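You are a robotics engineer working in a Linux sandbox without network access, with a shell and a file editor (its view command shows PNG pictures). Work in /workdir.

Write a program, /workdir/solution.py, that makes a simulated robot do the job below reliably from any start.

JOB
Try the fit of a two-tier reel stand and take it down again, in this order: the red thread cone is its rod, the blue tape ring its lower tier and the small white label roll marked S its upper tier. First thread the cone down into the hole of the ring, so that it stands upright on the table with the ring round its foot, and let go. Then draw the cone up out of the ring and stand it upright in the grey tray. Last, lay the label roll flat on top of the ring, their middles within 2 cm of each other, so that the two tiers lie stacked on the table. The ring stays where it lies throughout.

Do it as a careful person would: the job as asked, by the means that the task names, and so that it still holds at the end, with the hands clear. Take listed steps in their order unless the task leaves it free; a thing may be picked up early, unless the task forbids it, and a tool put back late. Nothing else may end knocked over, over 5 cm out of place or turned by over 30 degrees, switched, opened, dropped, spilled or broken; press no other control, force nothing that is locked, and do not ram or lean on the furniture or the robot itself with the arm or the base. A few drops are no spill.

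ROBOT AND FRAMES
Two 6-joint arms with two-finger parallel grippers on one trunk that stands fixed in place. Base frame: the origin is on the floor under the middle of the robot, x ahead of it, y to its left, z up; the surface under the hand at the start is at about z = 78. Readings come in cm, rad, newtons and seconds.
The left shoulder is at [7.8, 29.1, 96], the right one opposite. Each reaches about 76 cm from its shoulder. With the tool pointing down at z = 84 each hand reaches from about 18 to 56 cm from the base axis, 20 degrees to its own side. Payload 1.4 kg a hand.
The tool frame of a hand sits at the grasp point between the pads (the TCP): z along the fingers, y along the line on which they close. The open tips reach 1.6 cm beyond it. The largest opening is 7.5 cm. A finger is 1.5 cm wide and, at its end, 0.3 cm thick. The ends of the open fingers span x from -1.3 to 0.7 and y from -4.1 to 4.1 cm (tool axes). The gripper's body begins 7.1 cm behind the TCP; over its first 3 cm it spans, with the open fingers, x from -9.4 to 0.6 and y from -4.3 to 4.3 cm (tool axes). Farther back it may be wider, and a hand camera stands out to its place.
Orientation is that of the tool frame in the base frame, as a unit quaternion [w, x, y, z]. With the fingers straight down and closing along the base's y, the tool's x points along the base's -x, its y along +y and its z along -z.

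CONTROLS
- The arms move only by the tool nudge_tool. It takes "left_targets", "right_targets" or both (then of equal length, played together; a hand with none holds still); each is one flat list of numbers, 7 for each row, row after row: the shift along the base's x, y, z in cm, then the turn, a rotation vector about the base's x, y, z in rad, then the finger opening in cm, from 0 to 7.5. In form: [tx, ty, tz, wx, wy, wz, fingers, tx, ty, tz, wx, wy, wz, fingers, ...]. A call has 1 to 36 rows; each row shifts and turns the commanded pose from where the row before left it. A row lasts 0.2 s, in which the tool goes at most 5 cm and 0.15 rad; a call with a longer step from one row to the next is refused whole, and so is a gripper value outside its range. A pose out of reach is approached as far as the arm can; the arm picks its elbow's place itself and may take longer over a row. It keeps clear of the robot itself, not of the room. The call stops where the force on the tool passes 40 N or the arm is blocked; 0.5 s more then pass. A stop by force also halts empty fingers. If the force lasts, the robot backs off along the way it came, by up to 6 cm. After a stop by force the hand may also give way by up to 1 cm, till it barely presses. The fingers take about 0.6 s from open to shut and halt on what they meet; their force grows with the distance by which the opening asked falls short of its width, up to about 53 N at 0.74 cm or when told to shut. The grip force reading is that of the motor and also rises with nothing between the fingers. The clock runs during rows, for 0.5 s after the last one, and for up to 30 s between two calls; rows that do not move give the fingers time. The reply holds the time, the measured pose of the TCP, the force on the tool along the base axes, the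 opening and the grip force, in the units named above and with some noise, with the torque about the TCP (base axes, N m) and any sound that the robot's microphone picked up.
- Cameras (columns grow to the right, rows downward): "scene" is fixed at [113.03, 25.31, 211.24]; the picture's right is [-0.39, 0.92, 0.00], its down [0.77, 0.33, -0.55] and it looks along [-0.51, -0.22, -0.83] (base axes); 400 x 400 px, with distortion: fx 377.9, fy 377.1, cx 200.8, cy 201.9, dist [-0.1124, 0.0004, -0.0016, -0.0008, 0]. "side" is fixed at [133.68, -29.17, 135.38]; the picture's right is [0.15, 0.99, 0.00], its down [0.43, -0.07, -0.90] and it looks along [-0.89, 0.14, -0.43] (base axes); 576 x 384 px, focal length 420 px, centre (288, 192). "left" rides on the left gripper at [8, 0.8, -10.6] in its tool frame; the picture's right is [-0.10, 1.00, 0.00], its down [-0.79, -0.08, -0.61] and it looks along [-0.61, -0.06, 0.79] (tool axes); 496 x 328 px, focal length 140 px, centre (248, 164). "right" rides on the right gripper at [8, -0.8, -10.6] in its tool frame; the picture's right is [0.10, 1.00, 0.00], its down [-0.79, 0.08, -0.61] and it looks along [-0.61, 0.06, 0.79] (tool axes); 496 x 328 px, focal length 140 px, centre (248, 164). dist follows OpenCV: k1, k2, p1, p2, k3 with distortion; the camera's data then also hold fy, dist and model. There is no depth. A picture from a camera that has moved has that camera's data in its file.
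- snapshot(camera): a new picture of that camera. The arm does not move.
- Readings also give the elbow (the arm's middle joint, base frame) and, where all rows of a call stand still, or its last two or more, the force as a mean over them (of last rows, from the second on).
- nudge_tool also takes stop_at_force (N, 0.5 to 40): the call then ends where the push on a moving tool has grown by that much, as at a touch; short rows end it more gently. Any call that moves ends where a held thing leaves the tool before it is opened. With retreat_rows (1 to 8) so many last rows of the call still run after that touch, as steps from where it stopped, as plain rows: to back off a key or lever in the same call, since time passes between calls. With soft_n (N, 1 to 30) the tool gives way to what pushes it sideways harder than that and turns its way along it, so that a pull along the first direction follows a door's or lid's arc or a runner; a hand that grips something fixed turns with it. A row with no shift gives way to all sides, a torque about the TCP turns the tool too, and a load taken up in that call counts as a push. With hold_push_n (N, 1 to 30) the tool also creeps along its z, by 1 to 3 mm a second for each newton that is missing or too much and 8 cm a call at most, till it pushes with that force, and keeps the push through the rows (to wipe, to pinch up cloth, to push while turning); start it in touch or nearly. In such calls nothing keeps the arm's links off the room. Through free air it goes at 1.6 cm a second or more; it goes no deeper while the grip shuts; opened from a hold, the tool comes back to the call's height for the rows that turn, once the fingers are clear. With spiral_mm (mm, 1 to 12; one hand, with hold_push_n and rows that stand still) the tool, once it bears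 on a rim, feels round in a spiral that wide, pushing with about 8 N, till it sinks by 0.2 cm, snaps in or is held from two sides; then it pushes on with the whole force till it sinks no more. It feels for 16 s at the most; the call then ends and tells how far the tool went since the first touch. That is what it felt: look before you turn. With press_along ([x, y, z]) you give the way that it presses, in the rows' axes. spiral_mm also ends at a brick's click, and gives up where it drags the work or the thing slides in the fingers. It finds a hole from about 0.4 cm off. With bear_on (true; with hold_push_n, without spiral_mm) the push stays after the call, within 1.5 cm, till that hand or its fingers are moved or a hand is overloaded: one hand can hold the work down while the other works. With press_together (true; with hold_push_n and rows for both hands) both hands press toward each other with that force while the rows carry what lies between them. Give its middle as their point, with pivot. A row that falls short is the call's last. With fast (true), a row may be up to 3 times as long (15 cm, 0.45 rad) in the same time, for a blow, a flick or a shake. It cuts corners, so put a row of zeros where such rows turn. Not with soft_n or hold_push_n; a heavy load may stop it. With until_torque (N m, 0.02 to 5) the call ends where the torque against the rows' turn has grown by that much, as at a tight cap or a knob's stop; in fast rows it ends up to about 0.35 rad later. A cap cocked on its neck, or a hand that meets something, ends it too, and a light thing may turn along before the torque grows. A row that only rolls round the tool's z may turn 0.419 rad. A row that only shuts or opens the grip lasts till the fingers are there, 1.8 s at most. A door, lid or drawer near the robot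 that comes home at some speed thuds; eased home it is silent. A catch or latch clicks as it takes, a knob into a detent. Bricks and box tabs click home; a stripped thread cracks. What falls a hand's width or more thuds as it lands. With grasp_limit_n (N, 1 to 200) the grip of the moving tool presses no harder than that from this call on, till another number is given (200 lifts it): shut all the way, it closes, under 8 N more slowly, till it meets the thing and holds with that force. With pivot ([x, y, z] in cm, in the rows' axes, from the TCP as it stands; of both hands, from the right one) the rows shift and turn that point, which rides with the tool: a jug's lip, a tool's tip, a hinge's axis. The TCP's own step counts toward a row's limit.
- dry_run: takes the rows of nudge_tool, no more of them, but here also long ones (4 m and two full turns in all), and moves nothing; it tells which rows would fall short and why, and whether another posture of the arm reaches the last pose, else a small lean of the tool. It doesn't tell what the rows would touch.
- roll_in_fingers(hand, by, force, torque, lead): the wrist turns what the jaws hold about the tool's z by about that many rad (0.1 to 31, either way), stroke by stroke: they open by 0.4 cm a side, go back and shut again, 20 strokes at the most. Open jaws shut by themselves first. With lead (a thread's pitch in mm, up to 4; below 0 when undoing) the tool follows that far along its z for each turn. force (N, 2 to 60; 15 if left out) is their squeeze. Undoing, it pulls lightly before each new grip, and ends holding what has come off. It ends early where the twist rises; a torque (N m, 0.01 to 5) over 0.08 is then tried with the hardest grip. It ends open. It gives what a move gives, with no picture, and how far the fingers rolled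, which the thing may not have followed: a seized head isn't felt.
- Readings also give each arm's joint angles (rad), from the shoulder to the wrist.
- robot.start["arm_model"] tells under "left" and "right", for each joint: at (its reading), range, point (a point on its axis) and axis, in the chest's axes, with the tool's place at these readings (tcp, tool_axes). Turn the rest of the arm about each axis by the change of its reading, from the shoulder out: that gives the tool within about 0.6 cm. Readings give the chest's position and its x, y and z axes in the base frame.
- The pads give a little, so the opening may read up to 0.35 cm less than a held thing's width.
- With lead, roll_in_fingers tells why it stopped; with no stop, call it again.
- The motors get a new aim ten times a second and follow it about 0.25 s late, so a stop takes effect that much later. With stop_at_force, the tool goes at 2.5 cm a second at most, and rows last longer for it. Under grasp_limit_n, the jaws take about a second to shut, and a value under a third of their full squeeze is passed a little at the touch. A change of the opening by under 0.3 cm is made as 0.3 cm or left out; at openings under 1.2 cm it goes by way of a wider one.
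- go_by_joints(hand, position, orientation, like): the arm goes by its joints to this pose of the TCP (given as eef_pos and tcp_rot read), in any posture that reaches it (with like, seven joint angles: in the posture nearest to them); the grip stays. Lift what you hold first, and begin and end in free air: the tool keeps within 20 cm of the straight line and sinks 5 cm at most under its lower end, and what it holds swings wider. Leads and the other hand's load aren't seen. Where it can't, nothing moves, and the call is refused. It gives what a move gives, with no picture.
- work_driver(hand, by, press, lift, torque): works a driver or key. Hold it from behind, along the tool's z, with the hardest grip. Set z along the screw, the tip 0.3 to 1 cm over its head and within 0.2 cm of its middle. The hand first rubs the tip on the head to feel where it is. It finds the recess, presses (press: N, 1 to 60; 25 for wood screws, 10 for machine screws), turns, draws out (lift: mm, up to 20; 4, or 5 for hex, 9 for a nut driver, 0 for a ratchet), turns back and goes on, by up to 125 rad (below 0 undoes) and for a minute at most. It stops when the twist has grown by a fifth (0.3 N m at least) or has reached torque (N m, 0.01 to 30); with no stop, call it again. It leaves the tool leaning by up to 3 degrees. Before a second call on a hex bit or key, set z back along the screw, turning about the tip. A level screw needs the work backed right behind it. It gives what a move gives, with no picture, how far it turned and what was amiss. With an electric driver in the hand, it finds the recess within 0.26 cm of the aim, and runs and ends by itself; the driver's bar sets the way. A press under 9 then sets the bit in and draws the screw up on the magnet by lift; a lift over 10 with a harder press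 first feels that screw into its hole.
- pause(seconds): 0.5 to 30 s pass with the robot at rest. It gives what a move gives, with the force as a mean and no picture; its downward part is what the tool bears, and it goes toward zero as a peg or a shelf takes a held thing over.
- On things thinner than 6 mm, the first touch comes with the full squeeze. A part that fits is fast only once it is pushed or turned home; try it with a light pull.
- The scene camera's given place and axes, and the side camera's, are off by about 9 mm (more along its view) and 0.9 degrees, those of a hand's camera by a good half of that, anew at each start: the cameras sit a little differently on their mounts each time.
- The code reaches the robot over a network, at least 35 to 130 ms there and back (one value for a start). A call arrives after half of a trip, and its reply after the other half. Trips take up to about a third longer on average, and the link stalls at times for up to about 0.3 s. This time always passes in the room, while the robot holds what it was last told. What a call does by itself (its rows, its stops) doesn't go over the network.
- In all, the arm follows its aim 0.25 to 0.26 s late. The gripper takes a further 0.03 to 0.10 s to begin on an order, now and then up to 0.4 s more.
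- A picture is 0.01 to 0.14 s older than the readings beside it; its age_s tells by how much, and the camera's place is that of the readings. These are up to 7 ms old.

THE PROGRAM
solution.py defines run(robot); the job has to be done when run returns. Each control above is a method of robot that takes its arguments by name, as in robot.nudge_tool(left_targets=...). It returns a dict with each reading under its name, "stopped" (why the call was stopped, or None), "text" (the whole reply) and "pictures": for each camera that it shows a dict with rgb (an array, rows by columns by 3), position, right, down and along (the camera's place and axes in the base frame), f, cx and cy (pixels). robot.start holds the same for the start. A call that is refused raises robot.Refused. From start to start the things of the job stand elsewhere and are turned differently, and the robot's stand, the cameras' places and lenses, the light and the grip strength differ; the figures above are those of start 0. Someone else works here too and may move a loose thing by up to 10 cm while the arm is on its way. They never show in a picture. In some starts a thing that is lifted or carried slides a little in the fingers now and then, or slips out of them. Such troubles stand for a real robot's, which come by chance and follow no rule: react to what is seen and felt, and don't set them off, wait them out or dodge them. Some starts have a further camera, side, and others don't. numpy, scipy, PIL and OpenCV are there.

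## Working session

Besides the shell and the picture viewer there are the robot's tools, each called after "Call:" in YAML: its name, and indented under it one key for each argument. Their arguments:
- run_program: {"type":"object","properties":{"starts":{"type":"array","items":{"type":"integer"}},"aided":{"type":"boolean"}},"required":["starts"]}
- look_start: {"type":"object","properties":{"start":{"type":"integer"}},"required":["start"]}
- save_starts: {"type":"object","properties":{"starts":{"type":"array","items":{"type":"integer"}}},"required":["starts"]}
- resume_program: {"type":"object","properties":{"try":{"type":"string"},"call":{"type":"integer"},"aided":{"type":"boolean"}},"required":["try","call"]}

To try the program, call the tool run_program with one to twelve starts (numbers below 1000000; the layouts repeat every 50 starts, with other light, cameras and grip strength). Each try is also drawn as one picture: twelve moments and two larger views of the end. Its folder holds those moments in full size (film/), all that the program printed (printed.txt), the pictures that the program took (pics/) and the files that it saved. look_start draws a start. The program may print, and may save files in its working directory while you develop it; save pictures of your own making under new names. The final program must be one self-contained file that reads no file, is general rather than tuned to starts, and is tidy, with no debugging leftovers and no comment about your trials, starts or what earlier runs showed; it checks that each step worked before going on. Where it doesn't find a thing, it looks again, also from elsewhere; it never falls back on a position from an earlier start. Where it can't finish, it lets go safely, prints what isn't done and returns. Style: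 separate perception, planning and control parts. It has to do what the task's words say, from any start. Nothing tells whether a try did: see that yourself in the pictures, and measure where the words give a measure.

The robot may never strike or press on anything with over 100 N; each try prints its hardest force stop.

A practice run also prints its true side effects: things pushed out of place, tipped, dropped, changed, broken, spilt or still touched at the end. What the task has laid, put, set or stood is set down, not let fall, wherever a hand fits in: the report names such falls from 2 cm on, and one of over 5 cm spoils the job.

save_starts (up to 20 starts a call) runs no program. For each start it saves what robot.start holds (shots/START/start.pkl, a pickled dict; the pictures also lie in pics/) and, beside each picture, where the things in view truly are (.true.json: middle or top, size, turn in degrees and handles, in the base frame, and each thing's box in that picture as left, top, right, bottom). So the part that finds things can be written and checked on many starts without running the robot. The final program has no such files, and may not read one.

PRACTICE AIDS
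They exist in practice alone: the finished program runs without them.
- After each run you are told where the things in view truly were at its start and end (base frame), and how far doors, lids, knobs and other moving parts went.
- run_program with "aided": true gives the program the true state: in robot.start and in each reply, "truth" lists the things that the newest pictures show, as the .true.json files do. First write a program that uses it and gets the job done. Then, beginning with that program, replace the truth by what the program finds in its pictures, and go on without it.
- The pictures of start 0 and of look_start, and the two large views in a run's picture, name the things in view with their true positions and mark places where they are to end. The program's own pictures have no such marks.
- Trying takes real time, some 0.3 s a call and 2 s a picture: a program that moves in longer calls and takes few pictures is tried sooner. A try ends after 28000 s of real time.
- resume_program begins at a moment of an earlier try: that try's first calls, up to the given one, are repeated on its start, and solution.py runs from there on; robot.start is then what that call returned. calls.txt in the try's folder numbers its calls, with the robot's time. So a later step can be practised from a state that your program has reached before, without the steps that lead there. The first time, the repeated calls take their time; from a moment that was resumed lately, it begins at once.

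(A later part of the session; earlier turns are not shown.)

```bash
cd /workdir && wc -l src/*.py && cat src/a_head.py src/b_percept.py
```

```text
  105 src/a_head.py
  543 src/b_percept.py
  104 src/c_plan.py
  314 src/d_control.py
   34 src/p_hole.py
   37 src/z_debug.py
 1137 total
"""Try the fit of a two-tier reel stand and take it down again.

The left hand threads the cone into the ring, lets go, draws it out and stands it in the tray.
The right hand takes the label roll by its wall, one finger in the core, and lays it on the ring.
Lengths are in cm, angles in rad, places in the base frame. A thing's origin is the middle of its foot.
"""
import copy
from dataclasses import dataclass
from typing import Callable

import cv2
import numpy as np
from scipy.ndimage import gaussian_filter1d, map_coordinates
from scipy.spatial.transform import Rotation

TABLE_Z = 78.0
WORK_AREA = np.array([[20.0, -62.0], [80.0, 62.0]])
UP = np.array([0.0, 0.0, 1.0])

CONE_PROFILE = ((3.25, 0.95), (3.38, 1.25), (2.22, 10.1), (1.28, 10.52))  # (radius, height) of the red thread
CONE_RADIUS, CONE_HEIGHT = 3.4, 11.8
RING_RADIUS, RING_BLUE_RADIUS, RING_HOLE_RADIUS, RING_HEIGHT = 5.62, 4.11, 3.8, 2.45
ROLL_RADIUS, ROLL_HOLE_RADIUS, ROLL_HEIGHT = 4.52, 1.22, 5.8
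TRAY_HALF, TRAY_HEIGHT, TRAY_FLOOR = np.array([10.0, 7.0]), 4.0, 0.4

FULL_OPENING = 7.5
FINGER_TIP = 1.6    # tool z of the finger's end
FINGER_FACE = 0.65  # tool x of its straight face, the one toward the hand camera
FINGER_SECTIONS = np.array([  # tool z, thickness, tool x of the sloped face
    [1.45, 0.28, -0.42], [1.0, 0.36, -0.83], [0.5, 0.46, -1.34], [0.0, 0.55, -1.74], [-1.0, 0.73, -2.35],
    [-2.0, 1.09, -2.93], [-3.0, 1.54, -3.32], [-4.0, 1.98, -3.8], [-5.0, 2.35, -4.3]])


class Failure(Exception):
    """A step that cannot be finished."""


class Setback(Exception):
    """Something went otherwise than planned, and the step is worth another try."""


# ---------------------------------------------------------------------------------------------- geometry

def turn(vector):
    return Rotation.from_rotvec(vector).as_matrix()


def turn_vector(matrix):
    return Rotation.from_matrix(matrix).as_rotvec()


def norm(vector):
    return float(np.linalg.norm(vector))


def unit(vector):
    return vector / np.maximum(np.linalg.norm(vector, axis=-1, keepdims=True), 1e-12)


def level(vector):
    """The horizontal part of a vector."""
    return vector * [1.0, 1.0, 0.0]


def at_height(place, z):
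    return np.array([place[0], place[1], z])


def turn_between(a, b):
    """Rotation vector of the shortest turn that takes direction a to direction b."""
    axis = np.cross(a, b)
    return unit(axis) * np.arctan2(norm(axis), a @ b)


def circle(radius, z, count):
    angles = np.arange(count) * 2 * np.pi / count
    return np.stack([radius * np.cos(angles), radius * np.sin(angles), np.full(count, float(z))], 1)


class Pose:
    def __init__(self, position, axes=None):
        self.position = np.array(position, float)
        self.axes = np.eye(3) if axes is None else np.array(axes, float)

    def __matmul__(self, other):
        return Pose(self.apply(other.position), self.axes @ other.axes)

    def apply(self, points):
        return np.asarray(points) @ self.axes.T + self.position

    def inverse(self):
        return Pose(-self.position @ self.axes, self.axes.T)

    def shifted(self, shift):
        return Pose(self.position + shift, self.axes)

    @property
    def axis(self):
        return self.axes[:, 2]

    @property
    def lean(self):
        return norm(turn_between(UP, self.axis))


# -------------------------------------------------------------------------------------------- perception

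RED, BLUE, BRIGHT, COOL = range(4)           # colour layers in which edges are sought
LEAST_EDGE = np.array([6.0, 6.0, 8.0, 4.0])  # grey levels per pixel, for each layer
LEAST_SEEN = 0.25                            # share of an outline that has to be in view
CLOSE_RANGE = 30.0                           # from a hand camera, within which a fit is exact
FARTHEST_MOVE = 17.0                         # from where a thing was last seen


def camera_pose(picture):
    axes = np.stack([picture["right"], picture["down"], picture["along"]], 1)
    return Pose(picture["position"], Rotation.from_matrix(axes).as_matrix())


class View:
    """A picture with its camera, and a mask of what the robot or a nearer thing hides in it."""

    def __init__(self, picture):
        self.rgb = np.asarray(picture["rgb"], np.float32)
        self.camera = camera_pose(picture)
        self.focal = np.array([picture["f"], picture.get("fy", picture["f"])])
        self.centre = np.array([picture["cx"], picture["cy"]])
        self.distortion = np.array(picture.get("dist", np.zeros(5)), float)
        self.size = np.array(self.rgb.shape[1::-1])
        self.hidden = np.zeros(self.rgb.shape[:2], np.uint8)
        red, green, blue = np.moveaxis(self.rgb, 2, 0)
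        self.layers = np.stack([0.85 * red - 1.2 * green, blue - (red + green) / 2, (red + green + blue) / 3,
                                110 * np.log((blue + 10) / (red + 10))])
        self.smooth = cv2.GaussianBlur(self.rgb, (0, 0), 0.8) + 3.0

    def project(self, points):
        local = (points - self.camera.position) @ self.camera.axes
        depth = np.maximum(local[..., 2], 0.5)
        x, y = local[..., 0] / depth, local[..., 1] / depth
        if self.distortion.any():
            k1, k2, p1, p2, k3 = self.distortion[:5]
            r2 = np.minimum(x * x + y * y, 1.5)
            gain = 1 + r2 * (k1 + r2 * (k2 + r2 * k3))
            x, y = (x * gain + 2 * p1 * x * y + p2 * (r2 + 2 * x * x),
                    y * gain + 2 * p2 * x * y + p1 * (r2 + 2 * y * y))
        return np.stack([x, y], -1) * self.focal + self.centre

    def point_at(self, pixel, z):
        """Where the ray through a pixel meets a level plane, or None."""
        flat = (np.asarray(pixel, float) - self.centre) / self.focal
        flat = cv2.undistortPoints(flat.reshape(1, 1, 2), np.eye(3), self.distortion).ravel()
        ray = self.camera.axes @ [flat[0], flat[1], 1.0]
        depth = (z - self.camera.position[2]) / min(ray[2], -1e-9)
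        return self.camera.position + depth * ray if 0 < depth < 400 else None

    def is_close(self, pose):
        return norm(pose.position - self.camera.position) < CLOSE_RANGE

    def lookup(self, image, pixels):
        index = np.clip(np.rint(pixels), 0, self.size - 1).astype(int)
        return image[index[..., 1], index[..., 0]]

    def shows(self, pixels):
        inside = np.all((pixels > 2) & (pixels < self.size - 3), -1)
        return inside & (self.lookup(self.hidden, pixels) == 0)

    def behind(self, parts):
        """This view, without what the convex hulls of these point sets cover."""
        mask = np.zeros_like(self.hidden)
        for points in parts:
            if np.min((points - self.camera.position) @ self.camera.axis) > 0.5:
                pixels = np.clip(np.rint(self.project(points)), -5000, 5000).astype(np.int32)
                cv2.fillConvexPoly(mask, cv2.convexHull(pixels), 1)
        view = copy.copy(self)
        view.hidden = self.hidden | cv2.dilate(mask, np.ones((5, 5), np.uint8))
        return view


# An outline is an array of edge samples in a thing's own frame, as seen from an eye. Each row holds the point,
# the edge's direction, a direction toward the side on which the layer is higher, and that layer.

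def edge_rows(points, along, higher, layer):
    rows = np.empty((len(points), 10))
    rows[:, :3], rows[:, 3:6], rows[:, 6:9], rows[:, 9] = points, along, higher, layer
    return rows


def line_edge(start, end, higher, layer, spacing=0.4):
    start, end = np.asarray(start, float), np.asarray(end, float)
    count = max(1, round(norm(end - start) / spacing))
    share = (np.arange(count)[:, None] + 0.5) / count
    return edge_rows(start + share * (end - start), unit(end - start), higher, layer)


def rim_edge(radius, z, layer, higher_inside=True, count=64):
    outward = circle(1.0, 0.0, count)
    return edge_rows(circle(radius, z, count), np.cross(UP, outward), -outward if higher_inside else outward, layer)


def faces_eye(lower, upper, eye, count=64):
    """Which parts of the band between two (radius, height) points of a round thing face the eye."""
    return ((upper[1] - lower[1]) * (circle(1.0, 0.0, count) @ eye - lower[0])
            + (lower[0] - upper[0]) * (eye[2] - lower[1])) > 0


def round_silhouette(profile, eye, layer):
    """Silhouette of a convex round thing: a list of its rims, from the foot up, and then of its flanks."""
    closed = [(0.0, profile[0][1]), *profile, (0.0, profile[-1][1])]
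    facing = [faces_eye(a, b, eye) for a, b in zip(closed, closed[1:])]
    edges = [rim_edge(*point, layer)[facing[i] != facing[i + 1]] for i, point in enumerate(profile)]
    for (r0, z0), (r1, z1) in zip(profile, profile[1:]):
        cosine = (r0 + (r1 - r0) / (z1 - z0) * (eye[2] - z0)) / max(norm(eye[:2]), 1e-6)
        if abs(cosine) < 0.98:
            for angle in np.arctan2(eye[1], eye[0]) + np.array([-1, 1]) * np.arccos(cosine):
                outward = np.array([np.cos(angle), np.sin(angle), 0.0])
                edges.append(line_edge(r0 * outward + z0 * UP, r1 * outward + z1 * UP, -outward, layer))
    return edges


def cone_outline(eye):
    """The border of the red thread, which the white neck breaks at the top."""
    toward_eye = unit(level(eye))
    rows = np.vstack(round_silhouette(CONE_PROFILE, eye, RED))
    is_by_neck = (np.abs(rows[:, :3] @ np.cross(UP, toward_eye)) < 1.6) & (rows[:, 2] > CONE_PROFILE[2][1] - 0.01)
    collar = rim_edge(*CONE_PROFILE[3], RED, higher_inside=False, count=24)
    collar[:, 6:9] -= 0.5 * UP
    is_shown = faces_eye(*CONE_PROFILE[2:], eye, 24) & (collar[:, :3] @ toward_eye > 0.6)
    return np.vstack([rows[~is_by_neck], collar[is_shown]])


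def ring_outline(eye):
    profile = ((RING_RADIUS, 0.0), (RING_RADIUS, RING_HEIGHT))
    near_rim = rim_edge(*profile[1], BRIGHT)[faces_eye(*profile, eye)]
    core = rim_edge(RING_BLUE_RADIUS, RING_HEIGHT, BLUE, higher_inside=False)
    return np.vstack([*round_silhouette(profile, eye, BLUE), near_rim, core])


def roll_outline(_eye):
    return np.vstack([rim_edge(ROLL_RADIUS, ROLL_HEIGHT, BRIGHT),
                      rim_edge(ROLL_HOLE_RADIUS, ROLL_HEIGHT, BRIGHT, higher_inside=False, count=20)])


def tray_sides():
    """Start, end and outward direction of each side of the tray's foot."""
    corners = np.array([[1, 1, 0], [-1, 1, 0], [-1, -1, 0], [1, -1, 0]]) * np.append(TRAY_HALF, 0.0)
    return [(a, b, unit(np.cross(b - a, UP))) for a, b in zip(corners, np.roll(corners, -1, 0))]


def tray_outline(eye):
    edges = []
    for start, end, outward in tray_sides():
        height = 0.0 if (eye - start) @ outward > 0 else TRAY_HEIGHT
        edges.append(line_edge(start + height * UP, end + height * UP, -outward, COOL, spacing=0.7)[1:-1])
    return np.vstack(edges)


def finger_lines(opening, side):
    """The outer and the inner silhouette line of one finger, in the tool frame."""
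    z, thickness, slope_x = FINGER_SECTIONS.T
    outer = np.stack([np.full_like(z, FINGER_FACE), side * (opening / 2 + thickness), z], 1)
    inner = np.stack([slope_x, np.full_like(z, side * opening / 2), z], 1)
    return outer, inner


def gripper_outline(opening):
    edges = []
    for side in (-1, 1):
        outer, inner = finger_lines(opening, side)
        for line, away in ((outer, side), (inner[:7], -side)):
            edges += [line_edge(a, b, [0, away, 0], BRIGHT, spacing=0.25) for a, b in zip(line, line[1:])]
        tip = [FINGER_FACE, side * (opening / 2 + 0.1), FINGER_TIP]
        edges.append(edge_rows([tip] * 3, [0, 1, 0], [0, 0, 1], BRIGHT))
    return np.vstack(edges)


def gripper_parts(opening):
    """Point sets whose hulls cover the fingers and the gripper's body, in the tool frame."""
    parts = [np.array([[x, y, z] for x in (FINGER_FACE, -9.4) for y in (-6.0, 6.0) for z in (-6.5, -13.0)])]
    for side in (-1, 1):
        outer, inner = finger_lines(opening, side)
        tip = [FINGER_FACE, side * opening / 2, FINGER_TIP]
        root = [[FINGER_FACE, side * (opening / 2 + y), -7.0] for y in (0.0, 3.2)]
        parts += [np.vstack([tip, outer[:5], inner[:5]]), np.vstack([outer[4:], inner[4:], root])]
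    return parts


@dataclass
class Fit:
    pose: Pose
    covariance: np.ndarray  # of the shift (base axes) and the turn (own axes)
    support: float          # share of the outline's samples in view that lie on an edge
    seen: float             # share of the outline that is in view


def seek_edges(view, rows, pose, reach):
    """For each outline sample in view: the nearest strong edge across it, its normal, and whether there is one."""
    points = pose.apply(rows[:, :3])
    pixels = view.project(points)
    along = unit(view.project(points + 0.01 * rows[:, 3:6] @ pose.axes.T) - pixels)
    higher = view.project(points + 0.01 * rows[:, 6:9] @ pose.axes.T) - pixels
    normal = along[:, ::-1] * [-1, 1]
    normal *= np.where(np.sum(normal * higher, 1) < 0, -1, 1)[:, None]
    step, margin = 0.25, 8
    offsets = np.arange(-reach / step - margin, reach / step + margin + 1) * step
    probes = (pixels[:, None, None] + offsets[:, None, None] * normal[:, None, None]
              + np.array([-0.7, 0.0, 0.7])[:, None] * along[:, None, None])
    layer = np.broadcast_to(rows[:, 9, None, None], probes.shape[:-1])
    profile = map_coordinates(view.layers, [layer, probes[..., 1], probes[..., 0]], order=1, mode="nearest")
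    slope = gaussian_filter1d(profile.mean(2), 2.5, axis=1, order=1, mode="nearest") / step
    is_peak = (slope >= np.roll(slope, 1, 1)) & (slope > np.roll(slope, -1, 1)) & (np.abs(offsets) <= reach)
    best = np.argmax(is_peak * slope / (1 + (offsets / reach) ** 2), 1).clip(1, len(offsets) - 2)
    index = np.arange(len(rows))
    before, peak, after = (slope[index, best + k] for k in (-1, 0, 1))
    offset = offsets[best] + step * 0.5 * np.clip((before - after) / (before - 2 * peak + after - 1e-9), -1, 1)
    edges = pixels + offset[:, None] * normal
    found = is_peak[index, best] & (peak > LEAST_EDGE[rows[:, 9].astype(int)]) & view.shows(edges)
    return edges, normal, found


def fit_outline(view, outline, guess, spread, reaches=(6, 4, 2, 2)):
    """Shift and turn a thing till its outline lies on the picture's edges; spread is how far it may be off."""
    spread = np.maximum(np.array(spread, float), 1e-5)
    change, pose = np.zeros(6), guess
    for reach in reaches:
        rows = outline(pose.inverse().apply(view.camera.position))
        in_view = view.shows(view.project(pose.apply(rows[:, :3])))
        if in_view.sum() < 12:
            return None
        edges, normal, found = seek_edges(view, rows[in_view], pose, reach)
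        local, edges, normal = rows[in_view][found, :3], edges[found], normal[found]
        for _ in range(5):
            points = pose.apply(local)
            pixels = view.project(points)
            miss = np.sum((pixels - edges) * normal, 1)
< truncated lines 343-349 >
...[:3], guess.axes @ turn(change[3:]))
    return Fit(pose, covariance, np.sum(np.abs(miss) < 0.9) / in_view.sum(), in_view.mean())


def in_work_area(place):
    return bool(np.all((place[:2] > WORK_AREA[0]) & (place[:2] < WORK_AREA[1])))


def colour_patches(view, channel, ratio, height, width):
    """Places on the table of the patches in which one colour channel prevails and that are of a likely size."""
    others = np.delete(view.smooth, channel, 2).max(2)
    mask = (view.smooth[..., channel] > ratio * others + 6) & (view.hidden == 0)
    mask = cv2.morphologyEx(mask.astype(np.uint8), cv2.MORPH_CLOSE, np.ones((3, 3), np.uint8))
    count, labels, stats, _ = cv2.connectedComponentsWithStats(mask)
    places = []
    for label in sorted(range(1, count), key=lambda i: -stats[i, cv2.CC_STAT_AREA])[:10]:
        hull = cv2.moments(cv2.convexHull(cv2.findNonZero((labels == label).astype(np.uint8))))
        if hull["m00"] < 30:
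            continue
        place = view.point_at([hull["m10"] / hull["m00"], hull["m01"] / hull["m00"]], TABLE_Z + height)
        if place is not None and in_work_area(place):
            depth = (place - view.camera.position) @ view.camera.axis
            if 0.3 < np.sqrt(hull["m00"]) * depth / view.focal[0] / width < 2.2:
                places.append(at_height(place, TABLE_Z))
    return places[:4]


def table_grid(spacing):
    x, y = (np.arange(low, high, spacing) for low, high in WORK_AREA.T)
    return np.stack(np.meshgrid(x, y, [TABLE_Z], indexing="ij"), -1).reshape(-1, 3)


def best_places(places, scores, least, count=3):
    """Indices of the best scores, each a few cm from the better ones."""
    scores, chosen = scores.copy(), []
    while len(chosen) < count and len(scores) and scores.max() > least:
        chosen.append(int(np.argmax(scores)))
        scores[np.linalg.norm(places - places[chosen[-1]], axis=1) < 4.0] = -np.inf
    return chosen


def cone_guesses(view):
    return [Pose(place) for place in colour_patches(view, 0, 1.9, 5.0, 7.5)]


def ring_guesses(view):
    return [Pose(place) for place in colour_patches(view, 2, 1.3, 1.3, 10.0)]


def roll_guesses(view, lift=0.0):
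    """Places where a bright disc with a dark middle stands out from its surroundings."""
    places = table_grid(0.5) + lift * UP
    places = places[view.shows(view.project(places + ROLL_HEIGHT * UP))]
    brightness = np.log(view.smooth.mean(2))
    hole, face, around = (view.lookup(brightness, view.project(places[:, None] + circle(r, ROLL_HEIGHT, n)))
                          for r, n in ((0.0, 1), (2.9, 12), (5.8, 12)))
    dimmest = np.sort(face, 1)[:, 1]
    scores = np.minimum(dimmest - hole[:, 0], 2 * (dimmest - np.median(around, 1)))
    return [Pose(places[i]) for i in best_places(places, scores, 0.2)]


def tray_guesses(view):
    """Places and turns at which a cool grey box stands out from the warmer table all round."""
    red, green, blue = np.log(np.moveaxis(view.smooth, 2, 0))
    coolness, brightness = blue - red, green
    greyish = (np.abs(coolness) < 0.45) & (np.abs(green - red) < 0.35)
    places = table_grid(1.5)
    places = places[view.shows(view.project(places))]
    scores = []
    yaws = np.arange(18) * np.pi / 18
    for yaw in yaws:
        axes, contrast, valid = turn(yaw * UP), [], []
        for start, end, outward in tray_sides():
            line = (start + np.linspace(0.12, 0.88, 5)[:, None] * (end - start)) @ axes.T
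            outward = axes @ outward
            far = (view.camera.position - places - line[0]) @ outward < 0
            line = places[:, None] + line + (TRAY_HEIGHT * far)[:, None, None] * UP
            inner, outer = view.project(line - 1.3 * outward), view.project(line + 1.3 * outward)
            step = view.lookup(coolness, inner) - view.lookup(coolness, outer)
            lighter = view.lookup(brightness, inner) > view.lookup(brightness, outer) - 0.4
            contrast.append(np.clip(step / 0.3, -1, 1) * view.lookup(greyish, inner) * lighter)
            valid.append(view.shows(inner) & view.shows(outer))
        contrast, valid = np.hstack(contrast), np.hstack(valid)
        scores.append(np.sum(contrast * valid, 1) / np.maximum(valid.sum(1), 14))
    scores = np.array(scores)
    return [Pose(places[i], turn(yaws[np.argmax(scores[:, i])] * UP))
            for i in best_places(places, scores.max(0), 0.4)]


def round_hull(profile):
    return [np.vstack([circle(radius, z, 24) for radius, z in profile])]


def ring_walls():
    rims = np.stack([circle(r, z, 16) for r in (RING_HOLE_RADIUS, RING_RADIUS) for z in (0.0, RING_HEIGHT)], 1)
    return list(np.concatenate([rims, np.roll(rims, 1, 0)], 1))


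def tray_walls():
    return [np.array([a, b, a + TRAY_HEIGHT * UP, b + TRAY_HEIGHT * UP]) for a, b, _ in tray_sides()]


@dataclass(frozen=True, eq=False)
class Thing:
    name: str
    radius: float
    height: float
    parts: list           # point sets whose hulls make it up
    outline: Callable
    guesses: Callable
    least_support: float
    is_round: bool = True


CONE = Thing("thread cone", CONE_RADIUS, CONE_HEIGHT, round_hull(((3.1, 0.0), *CONE_PROFILE, (1.3, CONE_HEIGHT))),
             cone_outline, cone_guesses, 0.65)
RING = Thing("tape ring", RING_RADIUS, RING_HEIGHT, ring_walls(), ring_outline, ring_guesses, 0.6)
ROLL = Thing("label roll", ROLL_RADIUS, ROLL_HEIGHT, round_hull(((ROLL_RADIUS, 0.0), (ROLL_RADIUS, ROLL_HEIGHT))),
             roll_outline, roll_guesses, 0.6)
TRAY = Thing("tray", norm(TRAY_HALF), TRAY_HEIGHT, tray_walls(), tray_outline, tray_guesses, 0.55, is_round=False)
THINGS = (CONE, ROLL, RING, TRAY)


def fit_thing(view, thing, guess, rise=0.0, lean=0.0, shift=3.0, reaches=(6, 4, 2, 2)):
    """Fit a thing near a guess; it may also be higher or lower by about rise, and lean by about lean."""
    spread = [shift, shift, rise, lean, lean, 0.0 if thing.is_round else 0.2]
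    fit = fit_outline(view, thing.outline, guess, spread, reaches)
    return fit if fit and fit.support >= thing.least_support and fit.seen >= LEAST_SEEN else None


def find_thing(view, thing, guess=None, rise=0.0, lean=0.0):
    """Fit a thing where it is expected, or else where it may have been moved to. None if it is not in view."""
    expected = guess and fit_thing(view, thing, guess, rise, lean)
    if expected and expected.support > 0.8:
        return expected
    fits = [expected] + [fit_thing(view, thing, place, rise, lean) for place in thing.guesses(view)
                         if not guess or norm(place.position - guess.position) < FARTHEST_MOVE]
    return max(filter(None, fits), key=lambda fit: fit.support * np.sqrt(fit.seen), default=None)


def fit_held(view, thing, guess, tool):
    """Fit a held thing. It lies as before unless the picture shows that it has slid down or swung."""
    pivot = guess.inverse().apply(tool.position)

    def outline(eye):
        rows = thing.outline(eye + pivot)
        rows[:, :3] -= pivot
        return rows

    def fit_from(slide, swing, give, reaches):
        start = Pose(tool.position - slide * guess.axis, turn(swing * tool.axes[:, 1]) @ guess.axes)
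        fit = fit_outline(view, outline, start, give * np.array([0.3, 0.3, 0.4, 0.06, 0.06, 0.0]), reaches)
        if fit and fit.support >= thing.least_support and fit.seen >= LEAST_SEEN:
            fit.pose = fit.pose @ Pose(-pivot)
            return fit
        return None

    kept = fit_from(0.0, 0.0, 0.08, (3, 2))
    free = fit_from(0.0, 0.0, 1.0, (8, 5, 3, 2, 2))
    if free and free.support > 0.9 and free.seen > 0.55:
        return free
    if kept and kept.support > max(0.7, free.support - 0.15 if free else 0.0):
        return kept
    fits = [kept] + [fit_from(slide, swing, 1.0, (8, 5, 3, 2, 2))
                     for slide in (0.0, 1.0, 2.0, 3.2) for swing in (0.0, -0.2, 0.2, -0.4, 0.4)]
    return max(filter(None, fits), key=lambda fit: fit.support * fit.seen ** 0.25, default=None)


class HandEye:
    """How one hand and its camera truly lie, given what the motors read.

    The camera's mount is measured on the fingers. The tool's turn and height errors are tracked by a Kalman
    filter, from things that are known to stand upright on the table.
    """

    def __init__(self, picture, reading):
        self.given_mount = reading.inverse() @ camera_pose(picture)
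        self.mount = self.given_mount
        self.is_calibrated = False
        self.error = np.zeros(4)  # turn about the tool's axes, height
        self.covariance = np.diag([0.06, 0.06, 0.06, 1.0]) ** 2

    def true_pose(self, reading):
        return Pose(reading.position + self.error[3] * UP, reading.axes @ turn(self.error[:3]))

    def reading_for(self, pose):
        return Pose(pose.position - self.error[3] * UP, pose.axes @ turn(-self.error[:3]))

    def reading_of(self, picture):
        return camera_pose(picture) @ self.given_mount.inverse()

    def camera(self, reading):
        return self.true_pose(reading) @ self.mount

    def calibrate(self, picture, opening):
        view = View(picture)
        view.camera = self.given_mount
        rows = gripper_outline(opening)
        fit = fit_outline(view, lambda _eye: rows, Pose(np.zeros(3)), [0.5] * 3 + [0.006] * 3, (16, 10, 6, 3, 2, 2))
        if fit and fit.support > 0.8:
            self.mount, self.is_calibrated = fit.pose.inverse() @ self.given_mount, True
        trace("mount", fit.pose.position, np.degrees(turn_vector(fit.pose.axes)), fit.support)  #DBG

    def drift(self, distance, angle):
        """The errors change as the arm moves."""
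        turned, risen = 0.001 + 0.0003 * distance + 0.02 * angle, 0.05 + 0.015 * distance + 0.6 * angle
        self.covariance += np.diag([turned, turned, turned, risen]) ** 2

    def doubt(self):
        """How much higher or lower, and how far aslant, an upright thing may seem."""
        lean = np.sqrt(np.max(np.diag(self.covariance)[:3]))
        return 0.8 + np.sqrt(self.covariance[3, 3]) + 15 * lean, 0.05 + lean

    def level_by(self, thing, fit, floor, reading):
        """Learn from a thing that stands at this height. False if it cannot be standing there."""
        tool = self.true_pose(reading)
        arm = fit.pose.position - tool.position
        miss = np.array([fit.pose.position[2] - floor, *turn_between(UP, fit.pose.axis)[:2]])
        effect = np.column_stack([np.vstack([np.cross(arm, UP) @ tool.axes, tool.axes[:2]]), [1, 0, 0]])
        slack = 0.02 if thing is CONE else 0.008
        noise = fit.covariance[2:5, 2:5] + np.diag([7 * slack + 0.006 * norm(arm), slack, slack]) ** 2
        surprise = miss @ np.linalg.solve(effect @ self.covariance @ effect.T + noise, miss)
        trace("   level", miss * [1, 57.3, 57.3], "sd", np.sqrt(np.diag(noise)) * [1, 57.3, 57.3], "chi", surprise)  #DBG
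        if surprise > 16:
            if thing is not RING or fit.support < 0.9:
                return False
            self.covariance += np.diag([0.03, 0.03, 0.03, 0.5]) ** 2  # nothing lifts the ring, so the error is here
        gain = self.covariance @ effect.T @ np.linalg.inv(effect @ self.covariance @ effect.T + noise)
        self.error -= gain @ miss
        self.covariance -= gain @ effect @ self.covariance
        return True


class Table:
    """Where the things were last seen."""

    def __init__(self):
        self.poses = {}

    def floor_under(self, thing, place):
        """The height at which a thing would stand at this place."""
        ring, tray = self.poses.get(RING), self.poses.get(TRAY)
        if thing is ROLL and ring and norm(level(place - ring.position)) < 4.0:
            return TABLE_Z + RING_HEIGHT
        if thing in (CONE, ROLL) and tray and np.all(np.abs(tray.inverse().apply(place)[:2]) < TRAY_HALF - 1.5):
            return TABLE_Z + TRAY_FLOOR
        return TABLE_Z

    def clear_view(self, view, thing):
        """The view without what other things may hide of this one."""
        if thing not in self.poses:
            return view
        place = self.poses[thing].position
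        toward_eye = unit(level(view.camera.position - place))
        parts = [pose.apply(part) for other, pose in self.poses.items() if other is not thing for part in other.parts]
        return view.behind([part for part in parts if np.max((part - place) @ toward_eye) > 0.5
                            and np.max(part[:, 2]) > place[2] + 0.5 * (thing is ROLL) * ROLL_HEIGHT])

    def survey(self, picture, things):
        """Note roughly where a fixed camera shows these things. Returns those that it shows."""
        view = View(picture)
        fits = {thing: find_thing(view, thing, None, rise=1.0, lean=0.02) for thing in things}
        for thing, fit in fits.items():
            if fit:
                self.poses[thing] = upright(fit.pose, TABLE_Z)
                trace("survey", thing.name, fit.pose.position, fit.support)  #DBG
        return [thing for thing, fit in fits.items() if fit]

    def observe(self, view, eye, reading, wanted, held):
        """Update the things from a hand camera's view, seeking the wanted ones all over the table.

        Returns a dict of the things seen, which tells for each whether it stands upright on its floor.
        """
        standing, in_camera = {}, {}
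        for thing in THINGS:
            guess = self.poses.get(thing)
            clear = self.clear_view(view, thing)
            rise, lean = eye.doubt()
            if thing is held:
                fit = fit_held(clear, thing, guess, eye.true_pose(reading))
            elif thing in wanted:
                fit = find_thing(clear, thing, guess, rise, lean if thing.is_round else 0.0)
            elif guess and thing.is_round and view.is_close(guess):
                fit = fit_thing(clear, thing, guess, rise, lean)
                fit = fit if fit and fit.support > 0.8 and fit.seen > 0.5 else None
            else:
                continue
            if not fit:
                continue
            trace("  saw", thing.name, fit.pose.position, "lean %.1f sup %.2f seen %.2f" % (np.degrees(fit.pose.lean), fit.support, fit.seen))  #DBG
            self.poses[thing], in_camera[thing] = fit.pose, view.camera.inverse() @ fit.pose
            floor = self.floor_under(thing, fit.pose.position)
            is_gauge = thing.is_round and view.is_close(fit.pose)
            standing[thing] = thing is not held and (not is_gauge or eye.level_by(thing, fit, floor, reading))
            view.camera = eye.camera(reading)
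        for thing, pose in in_camera.items():
            self.poses[thing] = pose = view.camera @ pose
            if standing[thing]:
                pose = upright(pose, self.floor_under(thing, pose.position))
                fit = fit_thing(self.clear_view(view, thing), thing, pose, reaches=(3, 2))
                self.poses[thing] = fit.pose if fit else pose
        return standing


def upright(pose, z):
    return Pose(at_height(pose.position, z), turn(turn_between(pose.axis, UP)) @ pose.axes)
```

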